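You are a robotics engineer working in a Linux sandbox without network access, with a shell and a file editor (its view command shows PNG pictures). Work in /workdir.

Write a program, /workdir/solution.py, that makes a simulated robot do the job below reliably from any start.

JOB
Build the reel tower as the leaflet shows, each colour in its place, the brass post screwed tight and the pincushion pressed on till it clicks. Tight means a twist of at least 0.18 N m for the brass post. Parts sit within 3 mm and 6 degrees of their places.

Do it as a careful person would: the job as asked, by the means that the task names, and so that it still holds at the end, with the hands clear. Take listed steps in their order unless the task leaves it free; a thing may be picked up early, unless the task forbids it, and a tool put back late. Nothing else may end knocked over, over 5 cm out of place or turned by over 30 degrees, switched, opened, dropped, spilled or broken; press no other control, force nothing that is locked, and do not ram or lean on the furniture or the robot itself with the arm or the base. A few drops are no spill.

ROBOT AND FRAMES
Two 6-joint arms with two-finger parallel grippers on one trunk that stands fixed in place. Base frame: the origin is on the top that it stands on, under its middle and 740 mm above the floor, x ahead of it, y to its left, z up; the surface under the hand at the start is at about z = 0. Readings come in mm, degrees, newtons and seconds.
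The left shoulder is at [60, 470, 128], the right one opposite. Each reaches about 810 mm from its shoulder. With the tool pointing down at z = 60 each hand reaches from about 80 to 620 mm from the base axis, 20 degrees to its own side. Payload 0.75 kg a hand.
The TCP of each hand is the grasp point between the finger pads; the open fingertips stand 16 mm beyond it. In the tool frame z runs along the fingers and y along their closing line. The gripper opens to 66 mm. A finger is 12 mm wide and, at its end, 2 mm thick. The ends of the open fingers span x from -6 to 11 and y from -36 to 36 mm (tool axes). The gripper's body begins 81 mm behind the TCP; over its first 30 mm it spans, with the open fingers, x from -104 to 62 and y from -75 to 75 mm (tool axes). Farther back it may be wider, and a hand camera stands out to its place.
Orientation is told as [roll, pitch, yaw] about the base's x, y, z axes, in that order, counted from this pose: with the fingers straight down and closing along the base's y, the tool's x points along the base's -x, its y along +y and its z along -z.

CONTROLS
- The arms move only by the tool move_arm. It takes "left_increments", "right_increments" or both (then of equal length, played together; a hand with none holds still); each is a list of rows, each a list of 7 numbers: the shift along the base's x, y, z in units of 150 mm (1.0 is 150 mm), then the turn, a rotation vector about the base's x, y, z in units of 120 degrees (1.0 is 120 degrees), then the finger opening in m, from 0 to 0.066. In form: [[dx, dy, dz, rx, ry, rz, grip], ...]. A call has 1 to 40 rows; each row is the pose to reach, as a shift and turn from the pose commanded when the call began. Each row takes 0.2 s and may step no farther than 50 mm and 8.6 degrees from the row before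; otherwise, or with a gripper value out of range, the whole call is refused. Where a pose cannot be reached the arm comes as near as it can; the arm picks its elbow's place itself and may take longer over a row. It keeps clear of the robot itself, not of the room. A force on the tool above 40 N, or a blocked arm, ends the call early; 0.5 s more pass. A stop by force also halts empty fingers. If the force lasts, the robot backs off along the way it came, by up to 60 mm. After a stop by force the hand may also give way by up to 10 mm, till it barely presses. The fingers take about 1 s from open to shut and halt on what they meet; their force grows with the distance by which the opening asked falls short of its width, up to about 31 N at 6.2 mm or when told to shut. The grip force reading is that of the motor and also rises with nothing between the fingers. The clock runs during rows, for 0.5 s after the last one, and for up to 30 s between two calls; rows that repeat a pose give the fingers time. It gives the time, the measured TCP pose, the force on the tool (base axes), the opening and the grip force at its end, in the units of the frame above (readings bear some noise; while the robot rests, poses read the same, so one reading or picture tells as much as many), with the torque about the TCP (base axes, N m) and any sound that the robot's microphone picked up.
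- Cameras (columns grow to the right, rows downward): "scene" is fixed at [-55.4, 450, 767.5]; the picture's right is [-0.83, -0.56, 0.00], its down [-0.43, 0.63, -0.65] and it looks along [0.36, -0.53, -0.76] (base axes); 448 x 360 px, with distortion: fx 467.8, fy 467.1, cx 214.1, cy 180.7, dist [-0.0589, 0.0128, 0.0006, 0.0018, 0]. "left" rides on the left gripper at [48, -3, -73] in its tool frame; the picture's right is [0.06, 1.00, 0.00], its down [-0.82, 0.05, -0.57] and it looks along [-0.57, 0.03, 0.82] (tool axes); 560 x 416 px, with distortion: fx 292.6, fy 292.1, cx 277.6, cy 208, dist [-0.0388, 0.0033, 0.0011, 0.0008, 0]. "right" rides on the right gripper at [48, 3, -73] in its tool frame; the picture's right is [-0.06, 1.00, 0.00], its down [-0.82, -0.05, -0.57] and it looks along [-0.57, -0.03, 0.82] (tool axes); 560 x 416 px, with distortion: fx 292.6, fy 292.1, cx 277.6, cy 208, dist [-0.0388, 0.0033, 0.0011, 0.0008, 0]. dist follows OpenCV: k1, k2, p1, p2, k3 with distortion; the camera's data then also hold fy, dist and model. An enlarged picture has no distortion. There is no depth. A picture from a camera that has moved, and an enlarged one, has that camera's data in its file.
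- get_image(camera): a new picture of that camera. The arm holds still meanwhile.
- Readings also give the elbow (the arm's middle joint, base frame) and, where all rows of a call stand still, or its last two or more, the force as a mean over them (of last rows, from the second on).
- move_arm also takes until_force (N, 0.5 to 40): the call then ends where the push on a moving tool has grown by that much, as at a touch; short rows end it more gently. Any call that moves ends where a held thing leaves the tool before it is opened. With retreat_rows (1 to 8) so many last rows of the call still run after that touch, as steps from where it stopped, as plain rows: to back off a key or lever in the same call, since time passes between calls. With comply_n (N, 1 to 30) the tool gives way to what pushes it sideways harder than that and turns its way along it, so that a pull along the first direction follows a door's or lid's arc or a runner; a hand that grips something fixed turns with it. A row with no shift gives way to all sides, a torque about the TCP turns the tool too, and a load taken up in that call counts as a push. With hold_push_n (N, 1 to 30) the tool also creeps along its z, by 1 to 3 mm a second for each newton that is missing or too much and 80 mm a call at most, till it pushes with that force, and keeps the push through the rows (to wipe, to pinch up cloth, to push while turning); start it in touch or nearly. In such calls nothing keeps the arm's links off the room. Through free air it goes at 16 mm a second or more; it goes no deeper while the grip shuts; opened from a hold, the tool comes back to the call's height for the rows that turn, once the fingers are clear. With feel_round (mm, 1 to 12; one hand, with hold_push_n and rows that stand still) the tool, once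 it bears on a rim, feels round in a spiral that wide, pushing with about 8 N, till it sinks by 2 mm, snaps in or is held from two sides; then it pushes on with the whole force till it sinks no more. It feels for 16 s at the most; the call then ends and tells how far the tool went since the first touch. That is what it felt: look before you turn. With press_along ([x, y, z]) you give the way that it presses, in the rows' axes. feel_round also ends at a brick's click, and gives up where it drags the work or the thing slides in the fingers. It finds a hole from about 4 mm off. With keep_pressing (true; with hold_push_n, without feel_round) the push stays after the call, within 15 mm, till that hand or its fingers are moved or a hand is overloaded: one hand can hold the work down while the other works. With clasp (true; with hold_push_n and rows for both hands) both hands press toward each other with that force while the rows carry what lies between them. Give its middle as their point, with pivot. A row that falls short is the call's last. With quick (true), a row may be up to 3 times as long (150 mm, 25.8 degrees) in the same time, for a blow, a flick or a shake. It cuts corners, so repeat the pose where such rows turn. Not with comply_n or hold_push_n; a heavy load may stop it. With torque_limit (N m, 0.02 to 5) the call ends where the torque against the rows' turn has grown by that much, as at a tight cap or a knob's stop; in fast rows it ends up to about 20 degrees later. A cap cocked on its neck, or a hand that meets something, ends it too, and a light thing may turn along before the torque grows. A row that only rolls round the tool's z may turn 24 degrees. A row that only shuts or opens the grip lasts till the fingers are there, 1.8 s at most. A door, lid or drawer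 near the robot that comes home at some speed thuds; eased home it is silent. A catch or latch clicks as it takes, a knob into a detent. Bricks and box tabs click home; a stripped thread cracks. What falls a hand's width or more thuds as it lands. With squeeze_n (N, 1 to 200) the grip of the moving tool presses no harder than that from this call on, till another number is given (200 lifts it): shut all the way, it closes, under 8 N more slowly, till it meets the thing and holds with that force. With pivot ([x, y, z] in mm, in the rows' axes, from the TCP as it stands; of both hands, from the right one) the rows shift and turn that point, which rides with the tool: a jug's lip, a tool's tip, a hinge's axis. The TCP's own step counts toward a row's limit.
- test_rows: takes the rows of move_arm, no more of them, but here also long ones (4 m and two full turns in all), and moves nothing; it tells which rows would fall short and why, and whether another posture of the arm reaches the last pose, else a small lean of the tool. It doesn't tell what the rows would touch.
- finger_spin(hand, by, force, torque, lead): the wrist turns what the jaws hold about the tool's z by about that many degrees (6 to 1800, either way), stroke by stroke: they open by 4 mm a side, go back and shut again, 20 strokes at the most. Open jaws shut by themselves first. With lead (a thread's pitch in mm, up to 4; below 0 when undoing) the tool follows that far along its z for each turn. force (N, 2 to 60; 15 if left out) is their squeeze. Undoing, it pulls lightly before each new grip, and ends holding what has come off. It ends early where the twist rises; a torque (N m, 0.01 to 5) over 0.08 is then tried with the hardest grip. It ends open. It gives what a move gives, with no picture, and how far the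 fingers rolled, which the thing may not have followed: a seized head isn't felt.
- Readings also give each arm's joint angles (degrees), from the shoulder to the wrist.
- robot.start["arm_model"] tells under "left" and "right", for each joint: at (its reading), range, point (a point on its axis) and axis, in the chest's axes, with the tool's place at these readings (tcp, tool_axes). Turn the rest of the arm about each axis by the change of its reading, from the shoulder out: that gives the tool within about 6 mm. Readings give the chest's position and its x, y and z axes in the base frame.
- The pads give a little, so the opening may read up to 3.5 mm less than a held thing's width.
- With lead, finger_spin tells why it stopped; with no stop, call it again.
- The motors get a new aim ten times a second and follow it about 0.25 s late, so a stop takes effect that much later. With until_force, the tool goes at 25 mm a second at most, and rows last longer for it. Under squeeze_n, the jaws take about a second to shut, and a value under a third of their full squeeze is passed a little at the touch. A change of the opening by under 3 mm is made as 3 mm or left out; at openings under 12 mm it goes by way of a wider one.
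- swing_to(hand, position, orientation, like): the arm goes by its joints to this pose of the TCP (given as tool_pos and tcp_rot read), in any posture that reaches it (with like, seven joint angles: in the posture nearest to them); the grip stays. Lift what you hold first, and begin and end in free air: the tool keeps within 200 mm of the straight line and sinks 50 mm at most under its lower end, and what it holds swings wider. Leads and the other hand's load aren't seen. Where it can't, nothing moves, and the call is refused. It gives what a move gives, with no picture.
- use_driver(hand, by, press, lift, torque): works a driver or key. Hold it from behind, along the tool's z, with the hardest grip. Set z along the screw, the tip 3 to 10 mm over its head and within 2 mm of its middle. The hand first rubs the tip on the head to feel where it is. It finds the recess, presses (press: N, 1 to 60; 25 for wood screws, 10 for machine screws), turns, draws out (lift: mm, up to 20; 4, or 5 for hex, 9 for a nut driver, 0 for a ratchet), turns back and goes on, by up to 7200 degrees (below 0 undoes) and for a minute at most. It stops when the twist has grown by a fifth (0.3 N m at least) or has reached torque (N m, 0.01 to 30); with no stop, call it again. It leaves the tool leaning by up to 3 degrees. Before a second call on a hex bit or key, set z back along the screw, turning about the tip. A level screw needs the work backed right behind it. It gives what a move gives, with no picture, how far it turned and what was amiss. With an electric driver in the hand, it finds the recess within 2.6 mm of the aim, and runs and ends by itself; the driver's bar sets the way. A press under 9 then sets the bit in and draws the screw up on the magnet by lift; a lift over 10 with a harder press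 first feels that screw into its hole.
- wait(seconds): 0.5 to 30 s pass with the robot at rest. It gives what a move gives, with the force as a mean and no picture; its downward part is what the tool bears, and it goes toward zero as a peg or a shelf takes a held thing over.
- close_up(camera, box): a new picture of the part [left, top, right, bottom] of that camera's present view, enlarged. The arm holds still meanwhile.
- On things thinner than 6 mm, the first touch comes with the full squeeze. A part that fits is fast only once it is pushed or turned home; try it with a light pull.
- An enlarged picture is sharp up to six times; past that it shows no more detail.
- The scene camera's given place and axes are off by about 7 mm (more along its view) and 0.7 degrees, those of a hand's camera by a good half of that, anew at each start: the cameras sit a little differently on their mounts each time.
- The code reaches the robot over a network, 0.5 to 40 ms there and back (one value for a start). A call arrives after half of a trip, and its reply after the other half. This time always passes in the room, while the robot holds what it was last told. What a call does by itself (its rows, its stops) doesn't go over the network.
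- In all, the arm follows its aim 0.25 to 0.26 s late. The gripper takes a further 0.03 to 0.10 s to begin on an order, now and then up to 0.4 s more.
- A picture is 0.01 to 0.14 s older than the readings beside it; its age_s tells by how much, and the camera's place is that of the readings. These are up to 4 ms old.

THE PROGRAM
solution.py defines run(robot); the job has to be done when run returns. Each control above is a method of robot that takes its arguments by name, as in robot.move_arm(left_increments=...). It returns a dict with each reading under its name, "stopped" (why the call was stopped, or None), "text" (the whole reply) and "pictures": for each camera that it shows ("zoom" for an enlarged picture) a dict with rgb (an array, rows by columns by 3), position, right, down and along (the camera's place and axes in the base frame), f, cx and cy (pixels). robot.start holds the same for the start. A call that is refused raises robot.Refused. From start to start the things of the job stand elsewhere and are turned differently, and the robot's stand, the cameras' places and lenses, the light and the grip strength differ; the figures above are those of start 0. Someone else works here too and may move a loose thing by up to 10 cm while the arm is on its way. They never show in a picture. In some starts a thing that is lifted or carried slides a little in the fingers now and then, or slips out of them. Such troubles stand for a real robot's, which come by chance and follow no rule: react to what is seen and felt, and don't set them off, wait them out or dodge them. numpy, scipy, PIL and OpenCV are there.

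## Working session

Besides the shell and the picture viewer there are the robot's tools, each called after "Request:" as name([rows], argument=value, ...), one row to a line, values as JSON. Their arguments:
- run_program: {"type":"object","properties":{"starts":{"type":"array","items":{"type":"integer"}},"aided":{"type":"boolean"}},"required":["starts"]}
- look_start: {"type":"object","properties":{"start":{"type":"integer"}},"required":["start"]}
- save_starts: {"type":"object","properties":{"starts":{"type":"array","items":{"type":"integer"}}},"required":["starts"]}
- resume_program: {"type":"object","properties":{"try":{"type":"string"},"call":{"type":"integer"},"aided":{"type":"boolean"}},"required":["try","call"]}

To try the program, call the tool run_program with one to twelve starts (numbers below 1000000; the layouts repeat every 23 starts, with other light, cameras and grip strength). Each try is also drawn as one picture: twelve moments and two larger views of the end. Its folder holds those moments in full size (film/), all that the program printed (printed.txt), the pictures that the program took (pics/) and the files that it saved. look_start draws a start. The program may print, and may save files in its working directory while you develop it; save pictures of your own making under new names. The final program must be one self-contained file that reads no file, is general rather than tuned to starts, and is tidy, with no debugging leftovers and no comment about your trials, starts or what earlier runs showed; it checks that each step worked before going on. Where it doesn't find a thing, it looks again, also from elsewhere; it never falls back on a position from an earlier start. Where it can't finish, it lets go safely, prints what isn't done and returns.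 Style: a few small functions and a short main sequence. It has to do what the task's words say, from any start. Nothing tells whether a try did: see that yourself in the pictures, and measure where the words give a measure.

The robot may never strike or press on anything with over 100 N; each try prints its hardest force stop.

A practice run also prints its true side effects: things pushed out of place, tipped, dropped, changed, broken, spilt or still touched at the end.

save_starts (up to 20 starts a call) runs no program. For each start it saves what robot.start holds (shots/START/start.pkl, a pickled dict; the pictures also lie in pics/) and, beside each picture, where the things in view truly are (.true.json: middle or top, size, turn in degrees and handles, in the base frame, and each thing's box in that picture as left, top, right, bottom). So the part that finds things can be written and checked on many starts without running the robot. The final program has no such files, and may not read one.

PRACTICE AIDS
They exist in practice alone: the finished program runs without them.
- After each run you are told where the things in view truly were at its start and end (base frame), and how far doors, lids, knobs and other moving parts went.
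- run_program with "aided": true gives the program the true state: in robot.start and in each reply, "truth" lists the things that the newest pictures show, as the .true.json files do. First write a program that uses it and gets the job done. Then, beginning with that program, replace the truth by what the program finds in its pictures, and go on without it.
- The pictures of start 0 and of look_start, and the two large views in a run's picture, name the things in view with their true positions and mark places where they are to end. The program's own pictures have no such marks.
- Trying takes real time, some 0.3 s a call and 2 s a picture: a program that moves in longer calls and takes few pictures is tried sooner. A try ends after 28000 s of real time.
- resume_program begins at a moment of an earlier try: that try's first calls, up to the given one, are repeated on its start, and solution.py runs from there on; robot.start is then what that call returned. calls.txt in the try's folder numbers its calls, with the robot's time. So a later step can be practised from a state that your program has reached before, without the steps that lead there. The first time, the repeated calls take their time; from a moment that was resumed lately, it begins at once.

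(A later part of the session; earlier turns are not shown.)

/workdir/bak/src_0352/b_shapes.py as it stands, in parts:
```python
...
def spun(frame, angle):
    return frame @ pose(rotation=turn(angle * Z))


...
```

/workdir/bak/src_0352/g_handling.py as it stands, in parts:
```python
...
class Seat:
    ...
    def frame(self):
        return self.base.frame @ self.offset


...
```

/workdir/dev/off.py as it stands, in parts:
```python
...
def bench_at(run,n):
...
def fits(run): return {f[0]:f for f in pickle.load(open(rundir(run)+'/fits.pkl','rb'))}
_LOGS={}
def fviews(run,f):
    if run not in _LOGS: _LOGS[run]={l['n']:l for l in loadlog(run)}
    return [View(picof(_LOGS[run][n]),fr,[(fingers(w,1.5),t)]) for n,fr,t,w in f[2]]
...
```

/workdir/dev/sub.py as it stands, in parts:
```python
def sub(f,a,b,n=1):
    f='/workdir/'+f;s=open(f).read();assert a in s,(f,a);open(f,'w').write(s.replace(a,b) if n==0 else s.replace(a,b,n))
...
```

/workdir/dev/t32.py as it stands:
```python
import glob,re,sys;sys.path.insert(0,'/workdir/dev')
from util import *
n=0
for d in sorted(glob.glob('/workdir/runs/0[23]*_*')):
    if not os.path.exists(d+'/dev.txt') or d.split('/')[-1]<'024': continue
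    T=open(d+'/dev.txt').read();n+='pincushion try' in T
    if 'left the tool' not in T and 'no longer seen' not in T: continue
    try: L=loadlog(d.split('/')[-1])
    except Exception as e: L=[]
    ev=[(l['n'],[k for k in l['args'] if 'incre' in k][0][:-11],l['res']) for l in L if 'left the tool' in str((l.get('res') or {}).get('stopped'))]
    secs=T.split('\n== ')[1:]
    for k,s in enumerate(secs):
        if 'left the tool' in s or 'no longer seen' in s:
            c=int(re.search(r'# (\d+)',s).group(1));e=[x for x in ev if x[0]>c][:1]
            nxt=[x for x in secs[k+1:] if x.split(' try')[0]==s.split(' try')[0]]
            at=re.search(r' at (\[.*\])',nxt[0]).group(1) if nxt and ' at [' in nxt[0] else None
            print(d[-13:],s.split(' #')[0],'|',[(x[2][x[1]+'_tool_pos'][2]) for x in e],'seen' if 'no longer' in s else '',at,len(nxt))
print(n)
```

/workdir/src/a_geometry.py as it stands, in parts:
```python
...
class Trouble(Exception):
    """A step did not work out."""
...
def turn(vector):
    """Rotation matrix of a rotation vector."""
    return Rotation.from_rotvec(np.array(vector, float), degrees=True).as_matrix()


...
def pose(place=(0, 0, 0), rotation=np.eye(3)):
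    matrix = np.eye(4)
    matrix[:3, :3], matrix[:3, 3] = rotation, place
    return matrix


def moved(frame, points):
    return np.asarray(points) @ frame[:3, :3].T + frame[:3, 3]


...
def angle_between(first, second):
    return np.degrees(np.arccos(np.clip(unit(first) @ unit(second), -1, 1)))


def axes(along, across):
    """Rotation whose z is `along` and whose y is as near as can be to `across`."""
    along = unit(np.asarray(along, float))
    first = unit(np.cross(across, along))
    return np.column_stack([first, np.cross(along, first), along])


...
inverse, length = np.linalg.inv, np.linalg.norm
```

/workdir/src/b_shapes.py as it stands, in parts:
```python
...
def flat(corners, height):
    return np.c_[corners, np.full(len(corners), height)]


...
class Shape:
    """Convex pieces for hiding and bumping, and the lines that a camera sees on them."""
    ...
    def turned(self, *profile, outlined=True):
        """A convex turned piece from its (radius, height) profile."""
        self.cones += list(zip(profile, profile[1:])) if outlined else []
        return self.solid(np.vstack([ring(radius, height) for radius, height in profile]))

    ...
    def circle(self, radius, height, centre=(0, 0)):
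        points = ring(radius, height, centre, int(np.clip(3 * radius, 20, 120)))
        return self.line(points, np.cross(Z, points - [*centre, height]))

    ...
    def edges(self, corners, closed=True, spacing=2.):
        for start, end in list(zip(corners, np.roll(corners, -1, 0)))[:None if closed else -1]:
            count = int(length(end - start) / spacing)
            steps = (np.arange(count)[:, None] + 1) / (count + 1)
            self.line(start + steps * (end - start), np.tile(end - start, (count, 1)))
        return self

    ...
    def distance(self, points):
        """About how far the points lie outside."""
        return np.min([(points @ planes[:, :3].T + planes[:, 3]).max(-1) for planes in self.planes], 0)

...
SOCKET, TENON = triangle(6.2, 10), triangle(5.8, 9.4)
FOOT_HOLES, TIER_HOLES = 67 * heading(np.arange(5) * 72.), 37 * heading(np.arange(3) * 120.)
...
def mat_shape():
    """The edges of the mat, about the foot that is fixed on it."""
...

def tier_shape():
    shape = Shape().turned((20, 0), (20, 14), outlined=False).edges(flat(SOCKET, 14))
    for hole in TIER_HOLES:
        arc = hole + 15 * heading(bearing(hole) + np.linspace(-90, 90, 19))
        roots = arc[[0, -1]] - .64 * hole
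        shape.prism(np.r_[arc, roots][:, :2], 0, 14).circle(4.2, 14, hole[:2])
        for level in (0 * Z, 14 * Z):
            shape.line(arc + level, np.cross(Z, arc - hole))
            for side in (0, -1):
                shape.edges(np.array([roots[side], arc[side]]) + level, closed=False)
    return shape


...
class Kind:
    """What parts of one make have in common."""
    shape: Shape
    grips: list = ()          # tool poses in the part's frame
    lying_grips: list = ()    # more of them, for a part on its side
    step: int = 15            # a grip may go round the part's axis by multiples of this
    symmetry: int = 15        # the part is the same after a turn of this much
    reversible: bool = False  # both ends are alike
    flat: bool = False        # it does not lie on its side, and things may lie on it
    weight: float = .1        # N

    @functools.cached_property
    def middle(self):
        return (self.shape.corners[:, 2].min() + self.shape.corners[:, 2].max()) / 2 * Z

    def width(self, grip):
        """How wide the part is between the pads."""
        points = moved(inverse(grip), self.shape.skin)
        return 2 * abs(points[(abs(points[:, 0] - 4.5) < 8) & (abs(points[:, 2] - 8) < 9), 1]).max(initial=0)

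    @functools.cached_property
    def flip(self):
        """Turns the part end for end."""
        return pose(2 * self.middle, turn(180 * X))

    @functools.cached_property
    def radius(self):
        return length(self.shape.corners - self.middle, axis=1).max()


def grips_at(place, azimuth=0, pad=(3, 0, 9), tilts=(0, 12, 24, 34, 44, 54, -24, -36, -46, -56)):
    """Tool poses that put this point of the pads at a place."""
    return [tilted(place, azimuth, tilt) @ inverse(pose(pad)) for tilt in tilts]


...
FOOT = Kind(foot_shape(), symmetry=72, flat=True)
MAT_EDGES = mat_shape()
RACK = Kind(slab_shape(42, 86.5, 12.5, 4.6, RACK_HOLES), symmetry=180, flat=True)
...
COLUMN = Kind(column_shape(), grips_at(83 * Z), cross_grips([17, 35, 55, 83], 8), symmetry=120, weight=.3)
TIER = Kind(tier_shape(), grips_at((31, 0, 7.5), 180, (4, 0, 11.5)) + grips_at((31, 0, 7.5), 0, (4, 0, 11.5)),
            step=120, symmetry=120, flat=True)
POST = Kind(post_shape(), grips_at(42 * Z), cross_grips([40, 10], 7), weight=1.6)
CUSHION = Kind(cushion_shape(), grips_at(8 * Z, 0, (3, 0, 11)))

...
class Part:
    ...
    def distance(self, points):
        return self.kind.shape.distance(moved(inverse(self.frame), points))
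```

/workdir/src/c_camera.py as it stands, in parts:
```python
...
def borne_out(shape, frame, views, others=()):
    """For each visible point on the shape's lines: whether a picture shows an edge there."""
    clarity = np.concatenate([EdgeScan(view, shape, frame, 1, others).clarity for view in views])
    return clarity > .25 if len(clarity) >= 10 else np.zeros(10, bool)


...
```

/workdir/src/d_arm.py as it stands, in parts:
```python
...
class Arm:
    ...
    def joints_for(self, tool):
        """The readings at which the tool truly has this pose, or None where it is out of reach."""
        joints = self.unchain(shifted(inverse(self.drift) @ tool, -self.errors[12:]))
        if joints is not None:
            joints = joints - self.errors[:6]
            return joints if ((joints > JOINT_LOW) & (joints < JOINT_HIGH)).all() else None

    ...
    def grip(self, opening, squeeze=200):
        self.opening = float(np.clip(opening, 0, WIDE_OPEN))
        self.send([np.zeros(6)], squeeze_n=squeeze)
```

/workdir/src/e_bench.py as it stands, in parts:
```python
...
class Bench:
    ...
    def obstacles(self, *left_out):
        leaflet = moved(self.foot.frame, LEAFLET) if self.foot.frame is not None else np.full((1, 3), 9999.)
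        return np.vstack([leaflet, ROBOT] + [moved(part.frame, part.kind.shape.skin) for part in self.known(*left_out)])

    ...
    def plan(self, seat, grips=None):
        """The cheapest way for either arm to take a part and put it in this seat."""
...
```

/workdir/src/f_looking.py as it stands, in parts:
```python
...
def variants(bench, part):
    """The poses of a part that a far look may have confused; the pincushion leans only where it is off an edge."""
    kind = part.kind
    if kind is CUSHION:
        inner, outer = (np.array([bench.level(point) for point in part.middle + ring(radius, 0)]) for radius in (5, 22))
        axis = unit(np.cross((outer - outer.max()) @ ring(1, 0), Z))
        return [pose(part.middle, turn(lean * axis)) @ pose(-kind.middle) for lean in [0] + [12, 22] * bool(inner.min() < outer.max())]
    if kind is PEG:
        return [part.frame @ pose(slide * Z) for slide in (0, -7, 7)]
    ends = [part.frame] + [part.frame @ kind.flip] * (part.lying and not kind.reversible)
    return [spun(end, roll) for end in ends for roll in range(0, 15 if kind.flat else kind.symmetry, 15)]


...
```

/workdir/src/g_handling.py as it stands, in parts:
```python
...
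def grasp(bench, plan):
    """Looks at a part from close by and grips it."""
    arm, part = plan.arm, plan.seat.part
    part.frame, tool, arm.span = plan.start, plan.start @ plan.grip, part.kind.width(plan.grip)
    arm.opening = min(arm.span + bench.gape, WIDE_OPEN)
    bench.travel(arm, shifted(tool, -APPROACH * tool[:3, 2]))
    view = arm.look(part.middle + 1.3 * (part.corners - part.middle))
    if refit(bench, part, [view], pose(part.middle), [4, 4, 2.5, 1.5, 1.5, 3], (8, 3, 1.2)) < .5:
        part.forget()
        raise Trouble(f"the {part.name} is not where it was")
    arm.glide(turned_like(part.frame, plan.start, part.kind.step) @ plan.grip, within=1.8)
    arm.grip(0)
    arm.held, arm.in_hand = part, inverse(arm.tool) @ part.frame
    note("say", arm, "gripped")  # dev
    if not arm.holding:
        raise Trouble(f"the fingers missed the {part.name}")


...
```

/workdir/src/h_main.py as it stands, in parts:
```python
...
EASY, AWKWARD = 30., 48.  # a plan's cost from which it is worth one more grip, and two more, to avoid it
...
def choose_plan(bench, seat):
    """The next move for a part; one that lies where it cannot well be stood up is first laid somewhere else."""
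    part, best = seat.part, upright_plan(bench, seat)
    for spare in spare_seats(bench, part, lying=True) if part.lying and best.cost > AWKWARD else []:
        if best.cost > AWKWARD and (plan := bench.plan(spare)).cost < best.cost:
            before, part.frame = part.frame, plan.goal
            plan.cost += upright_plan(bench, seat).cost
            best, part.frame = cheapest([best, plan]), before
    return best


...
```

```bash
cd /workdir && sed -i 's/^import glob,re,sys/import os,glob,re,sys/' dev/t32.py && OMP_NUM_THREADS=1 timeout 550 python3 -u dev/t32.py; cat dev/common.py | sed -n '30,200p'; cat dev/rec.py; ls dev
```

```text
s/029_start50 purple reel try 0 | [251.2]  [ 261. -494.   23.] [ 0.91  0.42 -0.  ] 1
s/029_start63 tier try 0 | [55.1]  [413. 243.  15.] [ 0. -0.  1.] 1
s/029_start64 brass post try 1 | [166.8]  [ 214. -188.   37.] [0. 0. 1.] 1
s/030_start54 brass post try 2 | [81.6]  [ 270. -473.   36.] [0.   0.01 1.  ] 1
s/030_start80 brass post try 2 | [81.7]  [ 244. -339.   37.] [0. 0. 1.] 1
s/031_start98 tier try 0 | [60.2]  [435. 137.  16.] [-0. -0.  1.] 1
/032_start110 pink reel try 0 | [52.4]  [ 186. -437.   16.] [0.2  0.98 0.08] 2
/034_start114 brass post try 1 | [82.5]  [ 215. -283.   37.] [0. 0. 1.] 1
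/035_start134 tier try 0 | [182.5]  [418.  74.  26.] [0.07 0.2  0.98] 1
68
        part,views,frame,w=a
        out(f'   v{shot(views[0])},v{shot(views[1],[(part.kind.shape,frame)],part.name)} inspect',part.name,f'{w:.2f}',difference(part.frame,frame).round(1))
    elif what=='found': out('   found',a[0].name,round(a[1],2),a[0].middle.round(),a[0].frame[:3,2])
    elif what=='plan':
        tag,part,p=a
        out('  plan',tag,part.name,round(p.cost,1),*(() if p.arm is None else (p.arm.side,round(angle_between(p.grip[:3,2],-Z)*np.sign(.01-p.grip[2,0])),p.arm.joints_for(p.start@p.grip).round(),p.arm.joints_for(p.goal@p.grip).round(),'at',part.middle.round(),part.frame[:3,2])))
    elif what=='step':
        B,steps,seat=a;r=B.right.robot
        out('==',seat.part.name,'try',seat.tries,'#',r.n,'t',max(x.reply['clock'] for x in B.arms),'cpu',round(_time.process_time()-T0));checkpoint(B,steps)
    elif what=='foot': out(f'   v{shot(a[0],[(FOOT.shape,a[1])],"foot")} foot',round(a[2],2),a[1][:3,3],a[3])
    elif what=='say': say(*a)
    elif what=='look': out('   v',shot(a[0].look(a[1]),[],a[2]))
    elif what=='calibrated': pass
    elif what=='truth':
        T={}
        for cam in ('scene',a[0].side):
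            t=a[0].robot.get_image(camera=cam).get('truth') or []
            T.update({x['name']:x['yaw'] for x in (t['things'] if isinstance(t,dict) else t) if x['name'] in('brass post','tower column','upper tier')})
        out('   truth',a[1],T,a[0].joints[5].round(1))
    else: out(what,*a)
def checkpoint(B,steps):
    parts=[(p.frame,p.last,p.loose) for p in B.parts]
    arms=[{**a.__dict__,'robot':None,'held':a.held and B.parts.index(a.held),'lens':{**a.lens,'rgb':a.lens['rgb']}} for a in B.arms]
    import gzip;pickle.dump((parts,arms,[s.tries for st in steps for s in st]),gzip.open(f'ck{B.right.robot.n}.pkl','wb',1))
def restore(robot,path):
    import gzip;parts,arms,tries=pickle.load(gzip.open(path,'rb'))
    global Arm
    A=Arm;Arm=lambda *a:A.__new__(A);B=Bench(robot);Arm=A;steps=leaflet_steps(B);B.surveyed=True
    for p,x in zip(B.parts,parts): p.frame,p.last,p.loose=x
    for a,d in zip(B.arms,arms): a.__dict__.update(d);a.robot=robot;a.held=None if a.held is None else B.parts[a.held]
    for s,t in zip([s for st in steps for s in st],tries): s.tries=t
    if robot: robot.n=int(path.split('ck')[-1][:-4])
    return B,steps
def say(arm,tag,r=None):
    r=r or arm.reply;s=arm.side
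    out('  ',tag,'#',arm.robot.n,'t',r['clock'],'F',r[s+'_contact_force'],'w',r[s+'_grip_width'],r[s+'_finger_force'],r['stopped'] or '',{k:v for k,v in r.items() if not k.startswith(('left','right','chest')) and k not in('clock','text','pictures','stopped','truth')} or '')
final_run=run
def body(robot): final_run(robot)
def run(robot):
    robot=Rec(robot)
    try: body(robot)
    except Exception:
        import traceback;out(traceback.format_exc());raise
    finally: robot.save();pickle.dump(FOLLOWS,open('follows.pkl','wb'));pickle.dump(FITS,open('fits.pkl','wb'));out('END cpu',round(_time.process_time()-T0))
import pickle, time as _time
class Rec:
    """development wrapper: logs every call"""
    def __init__(s,robot):
        s.r=robot; s.start=robot.start; s.Refused=robot.Refused; s.log=[]; s.n=0
        s.log.append(dict(n=0,name='start',args={},res=s._strip(robot.start)))
    def _strip(s,res):
        o={k:v for k,v in res.items() if k not in('pictures','text')}
        o['text']=res.get('text','')
        o['pictures']={c:{a:b for a,b in p.items() if a!='rgb'} for c,p in res.get('pictures',{}).items()}
        return o
    def __getattr__(s,name):
        f=getattr(s.r,name)
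        def call(**kw):
            s.n+=1
            t=_time.time()
            res=f(**kw)
            s.log.append(dict(n=s.n,name=name,args=kw,res=s._strip(res),dt=_time.time()-t))
            return res
        return call
    def save(s):
        pickle.dump(s.log,open('log.pkl','wb'))
a1.py
a2.py
a3.py
a4.py
a5.py
a6.py
abort.py
b1.py
b2.py
b3.py
b4.py
cal006.pkl
cal007.pkl
ck.py
cl.py
common.py
err009.pkl
exp1.py
exp10.py
exp11.py
exp2.py
exp3.py
exp4.py
exp5.py
exp6.py
exp7.py
exp8.py
exp9.py
fit0.py
g1.py
g2.py
g3.py
g4.py
geo.py
kin.py
miss.py
off.py
pfit.py
pics.py
plan0.py
rec.py
sec.sh
stat.py
sub.py
t1.py
t10.py
t11.py
t12.py
t13.py
t14.py
t15.py
t16.py
t17.py
t18.py
t19.py
t2.py
t20.py
t21.py
t22.py
t23.py
t24.py
t25.py
t26.py
t27.py
t28.py
t29.py
t3.py
t30.py
t31.py
t32.py
t4.py
t5.py
t6.py
t7.py
t8.py
t9.py
util.py
```

```bash
cd /workdir
cp -r src bak/src_035; for f in dev/ck.py dev/b4.py dev/abort.py dev/sub.py; do echo "--- $f"; cat $f; done; ls runs/035_start134/ck4* runs/035_start134/ck5*; cat src/a_geometry.py src/c_camera.py
```

```text
--- dev/ck.py
CK,NAME='/workdir/runs/027_start25/ck186.pkl','peg for the red reel'
--- dev/b4.py
"""benchmark: depth of the peg in the fingers against the touch height"""
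import sys,time,re;sys.path.insert(0,'dev')
from off import *
import off
rows=[]
for d in sorted(glob.glob(f'runs/{sys.argv[1]}_*')):
    run=d.split('/')[1];F=fits(run);L=open(d+'/dev.txt').read().split('\n');first=None
    for i,l in enumerate(L):
        if l.startswith('=='): n=int(l.split('#')[1].split()[0]);name=l[3:].split(' try')[0];first=None;ks=[];grip=False
        if 'gripped' in l: grip=True
        m=re.match(r'   v(\d+) peg ',l)
        if m and grip and name.startswith('peg'): ks.append(int(m[1]))
        m=re.match(r'   push 0 sunk (\S+)',l)
        if m and grip and name.startswith('peg') and ks:
            grip=False;s=float(m[1]);nx=L[i+1]
            if not(nx.startswith('   push 7') and s<3.5): continue
            # pose used
            used=max((F[k] for k in ks),key=lambda f:f[5]-.08*(f[0]!=ks[0]));g=F[ks[0]]
            two=[F[j] for j in sorted(F) if j>=ks[0] and len(F[j][2])==2][0]
            V=fviews(run,two)
            for v,x in zip(V,two[2]): v.occluders=[(fingers(x[3]+1.3,1.3),x[2])]
            B,_=bench_at(run,n);part=[p for p in B.parts if p.name==g[1]][0];tool=g[2][-1][2]
            gr=[F[j] for j in sorted(F) if j<ks[0] and F[j][1]==g[1]][-1]
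            rows.append((run[9:],ks[0],V,B.shapes(part),tool,g[3],used[4][2,3]+s,s,gr[5]))
def test(spread,far,views=slice(None)):
    e=[]
    for run,k,V,o,tool,load,z,s,gs in rows:
        pads=tool@pose(9*Z)
        further=[pads @ pose(rotation=turn(swing * Y)) @ inverse(pads) @ load @ pose(slide * Z) for swing in (0, -10, 10, -20, 20) for slide in (0, -7, 7, 14) if swing or slide]*far
        T,su=fit_widely(PEG.shape,load,V[views],pads,spread,(8,3,1.2),o,further);e.append(T[2,3]-z)
    return np.array(e)
print([f'{r[0]}/{r[1]}' for r in rows]);G=np.array([r[8] for r in rows])>.75;print(G*1)
def show(t,e): print(t,e.round().astype(int).tolist(),'good grasps: mean %.1f sd %.1f'%(e[G].mean(),e[G].std()))
show('old',-np.array([r[7] for r in rows]));show('prior',np.array([r[5][2,3]-r[6] for r in rows]))
for sp in ([2,.8,2,2.5,4,2],[2,.8,2,1,1.5,2],[1.3,.8,1.3,1,1.5,2],[1.5,.8,1.5,1,1,2]):
    show(str(sp),test(sp,0))
show('far',test([2,.8,2,2.5,4,2],1))
--- dev/abort.py
_note=note
class Halt(Exception): pass
def note(what,*a):
    _note(what,*a)
    if what=='TROUBLE' and 'where it was put' in str(a[0]): raise Halt
    if what=='step' and a[2].part.name in('white reel','pink reel','purple reel'): raise Halt
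def body(robot):
    try: final_run(robot)
    except Halt: print('halted')
--- dev/sub.py
def sub(f,a,b,n=1):
    f='/workdir/'+f;s=open(f).read();assert a in s,(f,a);open(f,'w').write(s.replace(a,b) if n==0 else s.replace(a,b,n))
def between(f,a,b,new):
    f='/workdir/'+f;s=open(f).read();i=s.index(a);j=s.index(b,i) if b else len(s);open(f,'w').write(s[:i]+new+s[j:])
runs/035_start134/ck418.pkl
runs/035_start134/ck443.pkl
runs/035_start134/ck460.pkl
runs/035_start134/ck500.pkl
runs/035_start134/ck544.pkl
runs/035_start134/ck568.pkl
"""Builds the reel tower of the leaflet with two soft arms and their hand cameras.

Lengths are in mm and angles in degrees. A pose is a 4 x 4 matrix in the base frame.
"""
import contextlib
import dataclasses
import functools
import itertools

import cv2
import numpy as np
from scipy.ndimage import gaussian_filter1d, grey_dilation
from scipy.optimize import least_squares, linear_sum_assignment
from scipy.spatial import ConvexHull, KDTree
from scipy.spatial.transform import Rotation

X, Y, Z = np.eye(3)
TOOL_DOWN = np.diag([-1., 1, -1])


class Trouble(Exception):
    """A step did not work out."""


# ------------------------------------------------------------------ geometry

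def turn(vector):
    """Rotation matrix of a rotation vector."""
    return Rotation.from_rotvec(np.array(vector, float), degrees=True).as_matrix()


def turn_vector(matrix):
    return Rotation.from_matrix(matrix).as_rotvec(degrees=True)


def pose(place=(0, 0, 0), rotation=np.eye(3)):
    matrix = np.eye(4)
    matrix[:3, :3], matrix[:3, 3] = rotation, place
    return matrix


def moved(frame, points):
    return np.asarray(points) @ frame[:3, :3].T + frame[:3, 3]


def nudged(frame, change):
    """The pose shifted by change[:3] and turned about its own origin by change[3:]."""
    return pose(frame[:3, 3] + change[:3], turn(change[3:]) @ frame[:3, :3])


def shifted(frame, shift):
    return pose(frame[:3, 3] + shift, frame[:3, :3])


def difference(start, end):
    """The change that nudges one pose into another."""
    return np.r_[end[:3, 3] - start[:3, 3], turn_vector(end[:3, :3] @ start[:3, :3].T)]


def unit(vectors):
    return vectors / (np.linalg.norm(vectors, axis=-1, keepdims=True) + 1e-12)


def heading(angles):
    """Level unit vectors at these angles from x."""
    angles = np.radians(angles)
    return np.stack([np.cos(angles), np.sin(angles), 0 * angles], -1)


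def bearing(vector):
    return np.degrees(np.arctan2(vector[1], vector[0]))


def angle_between(first, second):
    return np.degrees(np.arccos(np.clip(unit(first) @ unit(second), -1, 1)))


def axes(along, across):
    """Rotation whose z is `along` and whose y is as near as can be to `across`."""
    along = unit(np.asarray(along, float))
    first = unit(np.cross(across, along))
    return np.column_stack([first, np.cross(along, first), along])


def spun(frame, angle):
    return frame @ pose(rotation=turn(angle * Z))


def turned_like(frame, model, symmetry):
    """A pose, turned about its axis as far toward a model's turn as the symmetry allows."""
    upright = Rotation.align_vectors([frame[:3, 2]], [model[:3, 2]])[0].as_matrix()
    angle = bearing(upright @ model[:3, 0] @ frame[:3, :3])
    return spun(frame, angle if symmetry < 120 else symmetry * round(angle / symmetry))


inverse, length = np.linalg.inv, np.linalg.norm


# ------------------------------------------------------------------ pictures

class View:
    """A picture with the calibrated pose of its camera."""

    def __init__(self, picture, frame, occluders=(), grey=None):
        self.rgb, self.grey = picture["rgb"].astype(np.float32), grey
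        self.frame, self.eye, self.occluders = frame, frame[:3, 3], list(occluders)
        self.focal = np.array([picture["f"], picture.get("fy", picture["f"])])
        self.middle = np.array([picture["cx"], picture["cy"]])
        self.distortion = np.array(picture.get("dist", np.zeros(5)), float)
        self.size = np.array(self.rgb.shape[1::-1])

    def move(self, correction):
        self.frame = correction @ self.frame
        self.eye, self.occluders = self.frame[:3, 3], [(shape, correction @ frame) for shape, frame in self.occluders]

    def project(self, points):
        local = (points - self.eye) @ self.frame[:3, :3]
        a, b = (local[..., k] / np.maximum(local[..., 2], 1) for k in (0, 1))
        a, b = np.clip(a, -2, 2), np.clip(b, -2, 2)
        k1, k2, p1, p2, _ = self.distortion
        square = a * a + b * b
        gain = 1 + k1 * square + k2 * square ** 2
        return self.middle + self.focal * np.stack([a * gain + 2 * p1 * a * b + p2 * (square + 2 * a * a),
                                                    b * gain + 2 * p2 * a * b + p1 * (square + 2 * b * b)], -1)

    def hit(self, pixels, height):
        """Where the rays through these pixels come down to a height."""
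        flat_ = (pixels - self.middle) / self.focal
        flat_ = flat_ * (1 - self.distortion[0] * (flat_ ** 2).sum(-1, keepdims=True))
        rays = flat_ @ self.frame[:3, :2].T + self.frame[:3, 2]
        return self.eye + rays * (height - self.eye[2]) / np.minimum(rays[..., 2:], -.05)

    def shows(self, pixels, margin=2):
        return ((pixels > margin) & (pixels < self.size - 1 - margin)).all(-1)

    def colours(self, pixels):
        grid = pixels.reshape(-1, pixels.shape[-2], 2).astype(np.float32)
        found = cv2.remap(self.rgb, grid, None, cv2.INTER_CUBIC, borderMode=cv2.BORDER_REPLICATE)
        return found.reshape(pixels.shape[:-1] + (3,))

    def scale(self, point):
        """Pixels to the millimetre at a point."""
        return self.focal[0] / max((point - self.eye) @ self.frame[:3, 2], 1)

    def hidden(self, points, others=()):
        hidden = np.zeros(len(points), bool)
        for shape, frame in [*self.occluders, *others]:
            back = inverse(frame)
            hidden |= shape.hides(moved(back, self.eye), moved(back, points))
        return hidden


class EdgeScan:
    """The edges that a picture shows across the lines of a shape, within `reach` mm of where they should be."""

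    STEPS = 30

    def __init__(self, view, shape, frame, reach, others=()):
        points, tangents = shape.lines_from(moved(inverse(frame), view.eye))
        points, tangents = moved(frame, points), tangents @ frame[:3, :3].T
        seen = view.shows(view.project(points)) & ~view.hidden(points, [(shape, frame), *others])
        self.points, tangents = points[seen], tangents[seen]
        self.pixels = view.project(self.points)
        along = unit(view.project(self.points + .1 * tangents) - self.pixels)
        self.across = along[:, ::-1] * [1, -1]
        self.scale = view.scale(frame[:3, 3])
        self.step = max(reach * self.scale / self.STEPS, .4)
        self.slopes = np.stack([((view.project(moved(nudged(pose(frame[:3, 3]), change), self.points - frame[:3, 3]))
                                  - self.pixels) * self.across).sum(1) / (.01 * self.step) for change in .01 * np.eye(6)], 1)
        self.strength, self.place = self.find_edges(view, along) if seen.any() else np.zeros((2, 0, 2 * self.STEPS + 1))

    def find_edges(self, view, along):
        """For each point and step across its line: how sure an edge is there, and exactly where."""
        steps = np.arange(-self.STEPS, self.STEPS + 1)
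        grid = self.pixels[:, None] + self.across[:, None] * (steps * self.step)[:, None]
        spread = np.clip(.35 * self.scale, .7, 4)
        profile = np.mean([view.colours(grid + along[:, None] * spread * k) for k in (-1, -.5, 0, .5, 1)], 0)
        blur = max(.8 / self.step, .8)
        change = gaussian_filter1d(profile, blur, axis=1, order=1) * blur
        slope, contrast = length(change, axis=2), length(change / (profile.clip(0) + 25), axis=2)
        before, after = np.roll(slope, 1, 1), np.roll(slope, -1, 1)
        peak = (slope > before) & (slope >= after) & view.shows(grid, 1) & (abs(steps) < self.STEPS)
        sure = contrast ** 2 / (contrast ** 2 + .035 ** 2) * (.6 + .4 * contrast / (contrast + .1))
        return peak * sure, steps + (before - after) / np.minimum(2 * (before - 2 * slope + after), -1e-6)

    @property
    def clarity(self):
        """For each point: how sure an edge is right on its line."""
        return (self.strength * (abs(self.place) * self.step < max(.25 * self.scale, .8))).max(1)


def freedom(frame, pivot, spread):
    """The ways in which a pose may be off: by so much along and about the axes of a pivot."""
    directions, lever = pivot[:3, :3].T, frame[:3, 3] - pivot[:3, 3]
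    return np.r_[np.c_[directions, np.zeros((3, 3))], np.c_[np.cross(np.radians(directions), lever), directions]].T * spread


def fit(shape, frame, views, spread, reaches, others=(), jump=np.zeros(6)):
    """The pose near `frame` at which the shape's lines lie on the pictures' edges.

    `spread` holds the likely error of `frame`: six numbers, or a matrix whose columns are the ways it may be off.
    The search begins `jump` times these away.
    """
    ways = np.diag(spread) if np.ndim(spread) == 1 else np.asarray(spread)
    amounts, random = jump, np.random.default_rng(0)
    for reach in reaches:
        scans = [EdgeScan(view, shape, nudged(frame, ways @ amounts), reach, others) for view in views]
        strength, place, slopes = (np.vstack([getattr(scan, name) for scan in scans]) for name in ("strength", "place", "slopes"))
        if len(strength) >= 10:
            amounts = best_amounts(strength, place, slopes @ ways, amounts, random)
    return nudged(frame, ways @ amounts)


def borne_out(shape, frame, views, others=()):
    """For each visible point on the shape's lines: whether a picture shows an edge there."""
    clarity = np.concatenate([EdgeScan(view, shape, frame, 1, others).clarity for view in views])
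    return clarity > .25 if len(clarity) >= 10 else np.zeros(10, bool)


def fit_widely(shape, frame, views, pivot, spread, reaches, others=(), further=()):
    """The best of several fits, as a line easily settles on the wrong edge, and the share of the lines borne out.

    They begin at `frame`, on all sides of it, and at any `further` poses, till one is beyond doubt.
    """
    sideways = unit(views[-1].frame[:3, 1::-1].T @ freedom(frame, pivot, spread)[:3])
    jumps = [np.zeros(6)] + [size * way for size in (1.1, -1.1, 2.2, -2.2) for way in sideways]
    results = []
    for start, jump in [(frame, jump) for jump in jumps] + [(start, jumps[0]) for start in further]:
        found = fit(shape, start, views, freedom(start, pivot, spread), reaches, others, jump)
        matches = borne_out(shape, found, views, others)
        results.append(((matches - .35).sum() * (1.1 if start is frame else 1), found, matches.mean()))
        if max(results, key=lambda result: result[0])[2] > np.interp(len(results), [0, len(jumps) - 1, len(jumps)], [.88, .88, .75]):
            break
    return max(results, key=lambda result: result[0])[1:]


def best_amounts(strength, place, slopes, amounts, random):
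    """Searches the scans for the change that puts most points on edges, first at random and then by least squares."""
    steps, rows = EdgeScan.STEPS, np.arange(len(strength))
    identity, change = np.eye(len(amounts)), np.zeros(len(amounts))
    normal = slopes.T @ slopes / len(slopes)
    for width in (5, 3.5, 2.5, 1.7):
        offsets = np.arange(-round(3 * width), round(3 * width) + 1)
        near = grey_dilation(np.log(strength + 1e-9), structure=[-.5 * (offsets / width) ** 2], mode="constant", cval=-20)
        near = np.exp(near).astype(np.float32)
        scatter = np.linalg.cholesky(inverse(identity + normal / (width ** 2 / 2) ** 2))
        tries = change + random.normal(size=(1200, len(change))) @ scatter.T * random.uniform(0, 1.2, (1200, 1))
        index = np.float32(tries) @ np.float32(slopes.T)
        index = (index.clip(-steps, steps) + (steps + .5)).astype(np.int32) + np.int32(rows * near.shape[1])
        scores = near.take(index).sum(1) - .01 * len(rows) * ((amounts + tries) ** 2).sum(1)
        change = tries[scores.argmax()]
    for width in (2.5, 2, 1.5, 1.5, 1.5):
        weights = strength * np.exp(-.5 * ((place - (slopes @ change)[:, None]) / width) ** 2)
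        chosen = weights.argmax(1)
        weights = weights[rows, chosen, None] * slopes / (4 * width ** 2)
        change = np.linalg.solve(weights.T @ slopes + identity, weights.T @ place[rows, chosen] - amounts)
    return amounts + change
```

```bash
cd /workdir && python3 - <<'EOF'
import sys;sys.path.insert(0,'dev')
from sub import *
f='src/b_shapes.py'
sub(f,'''def tier_shape():
    shape = Shape().turned((20, 0), (20, 14), outlined=False).edges(flat(SOCKET, 14))
''','''def rims_shape():
    """The tier's holes for the pegs, which alone tell its top from its underside."""
    shape = Shape()
    for hole in TIER_HOLES:
        shape.circle(4.2, 14, hole[:2])
    return shape


def tier_shape():
    shape = rims_shape().turned((20, 0), (20, 14), outlined=False).edges(flat(SOCKET, 0)).edges(flat(SOCKET, 14))
''')
sub(f,'''[:, :2], 0, 14).circle(4.2, 14, hole[:2])
''','''[:, :2], 0, 14)
''')
sub(f,'MAT_EDGES = mat_shape()','MAT_EDGES, TIER_RIMS = mat_shape(), rims_shape()')
sub(f,'''TIER = Kind(tier_shape(), grips_at((31, 0, 7.5), 180, (4, 0, 11.5)) + grips_at((31, 0, 7.5), 0, (4, 0, 11.5)),
            step=120, symmetry=120, flat=True)
''','''TIER = Kind(tier_shape(), grips_at((31, 0, 7.5), 180, (4, 0, 11.5)) + grips_at((31, 0, 7.5), 0, (4, 0, 11.5)),
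            step=120, symmetry=120, flat=True)
TIER.grips += [TIER.flip @ grip for grip in TIER.grips]  # from its underside, to turn it over
''')
sub(f,"# it does not lie on its side, and things may lie on it","# it does not fall on its side, and things may lie on it")
f='src/f_looking.py'
sub(f,'''    ends = [part.frame] + [part.frame @ kind.flip] * (part.lying and not kind.reversible)
    return [spun(end, roll) for end in ends for roll in range(0, 15 if kind.flat else kind.symmetry, 15)]
''','''    ends = [part.frame] + [part.frame @ kind.flip] * (part.lying and not kind.reversible)
    return [part.frame] if kind.flat else [spun(end, roll) for end in ends for roll in range(0, kind.symmetry, 15)]
''')
f='src/g_handling.py'
sub(f,'''        raise Trouble(f"the {part.name} is not where it was")
''','''        raise Trouble(f"the {part.name} is not where it was")
    if part.kind is TIER and plan.grip[2, 2] < 0 and borne_out(TIER_RIMS, part.frame, [view]).mean() < .2:
        part.frame = part.frame @ TIER.flip
        raise Trouble(f"the {part.name} shows its underside")
''')
f='src/h_main.py'
sub(f,'''    """The next move for a part; one that lies where it cannot well be stood up is first laid somewhere else."""''',
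'''    """The next move for a part; one that cannot well be set upright from how it lies is first put on its side elsewhere."""''')
sub(f,"if part.lying and best.cost > AWKWARD else []","if part.frame[2, 2] < .7 and best.cost > AWKWARD else []")
EOF
cat > dev/t33.py <<'EOF'
"""holes of the tier in the grasp views"""
import sys;sys.path.insert(0,'/workdir/dev')
from off import *
from off import _LOGS
import re
R=[]
for d in sorted(glob.glob('/workdir/runs/03[0125]_*')+glob.glob('/workdir/runs/029_*')):
    run=d.split('/')[-1];L=open(d+'/dev.txt').read().split('\n');F=None
    for k,l in enumerate(L):
        m=re.match(r'   v(\d+) tier ',l)
        if m and L[k-1].startswith('  plan'):
            F=F or fits(run);f=F[int(m[1])];V=fviews(run,f)
            if f[5]>=.5: R.append((round(float(borne_out(TIER_RIMS,f[4],V).mean()),2),run,f[0]))
    _LOGS.clear()
print(len(R),sorted(R)[:8])
EOF
cat > dev/t34.py <<'EOF'
"""plans for an upside-down tier"""
import sys;sys.path.insert(0,'/workdir/dev')
from off import *
import time
B,steps=bench_at('035_start134',460);seat=steps[3][0];part=seat.part;rng=np.random.default_rng(int(sys.argv[1]));part.last=None
def show(p): return (round(p.cost,1),) if p.arm is None else (round(float(p.cost),1),p.arm.side,'seat' if p.seat is seat else 'spare',round(angle_between(p.grip[:3,2],-Z)),p.arm.joints_for(p.start@p.grip).round().tolist(),p.arm.joints_for(p.goal@p.grip).round().tolist(),p.goal[:3,3].round().tolist(),p.goal[:3,2].round(1).tolist())
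for k in range(int(sys.argv[2])):
    while True:
        f=pose([rng.uniform(190,470),rng.uniform(-200,250),9],turn(rng.uniform(0,120)*Z))
        if k==0: f=pose([418,74,26],axes([.07,.2,.98],Y))@pose(-7*Z)@pose(rotation=turn(35*Z));break
        if TIER.shape.distance(moved(inverse(f),B.obstacles(part))).min()>3: break
    part.frame=f@TIER.flip;print('at',f[:3,3].round())
    for _ in range(3):
        t=time.time();p=choose_plan(B,seat);print('   ',*show(p),round(time.time()-t,1))
        if p.arm is None or p.seat is seat: break
        part.frame=p.goal
EOF
(OMP_NUM_THREADS=1 timeout 500 python3 -u dev/t33.py > /tmp/t33.txt 2>&1 &) ; OMP_NUM_THREADS=1 timeout 500 python3 -u dev/t34.py 0 8; sleep 5; cat /tmp/t33.txt
```

```text
at [418.  73.  19.]
    47.9 right spare 124 [44.0, 45.0, 68.0, 48.0, 51.0, 103.0] [9.0, 27.0, 86.0, -17.0, 98.0, 155.0] [433.0, -464.0, 43.0] [-0.8, -0.6, 0.0] 10.5
    7.1 right seat 24 [-27.0, 6.0, 146.0, 99.0, 57.0, 31.0] [55.0, -4.0, 118.0, 1.0, 43.0, -8.0] [303.0, -118.0, 108.0] [0.0, 0.0, 1.0] 0.1
at [452. 167.   9.]
    55.5 right spare 136 [59.0, 56.0, 49.0, 1.0, 32.0, -5.0] [41.0, 28.0, 92.0, -20.0, 104.0, -21.0] [341.0, -311.0, 43.0] [-0.4, -0.9, 0.0] 14.4
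    14.7 right seat 34 [-1.0, -7.0, 152.0, 84.0, 50.0, 44.0] [54.0, -8.0, 126.0, 5.0, 29.0, -13.0] [303.0, -118.0, 108.0] [0.0, 0.0, 1.0] 0.1
at [465. 108.   9.]
    67.9 right spare 146 [64.0, 64.0, 28.0, -29.0, 65.0, 52.0] [47.0, 62.0, 35.0, 51.0, 59.0, 105.0] [430.0, 125.0, 43.0] [-0.2, 1.0, 0.0] 12.7
    8.1 left seat 34 [25.0, 18.0, 115.0, 89.0, 41.0, 58.0] [69.0, 29.0, 74.0, -4.0, 45.0, 11.0] [303.0, -118.0, 108.0] [0.0, 0.0, 1.0] 0.1
at [456.   7.   9.]
    inf 9.0
at [450. 236.   9.]
    inf 8.1
at [432. 242.   9.]
    inf 8.0
at [415. 216.   9.]
    inf 7.5
at [439. -98.   9.]
    inf 14.5
61 [(0.0, '035_start134', 114), (1.0, '029_start48', 110), (1.0, '029_start49', 133), (1.0, '029_start50', 127), (1.0, '029_start52', 119), (1.0, '029_start54', 124), (1.0, '029_start56', 128), (1.0, '029_start58', 120)]
```

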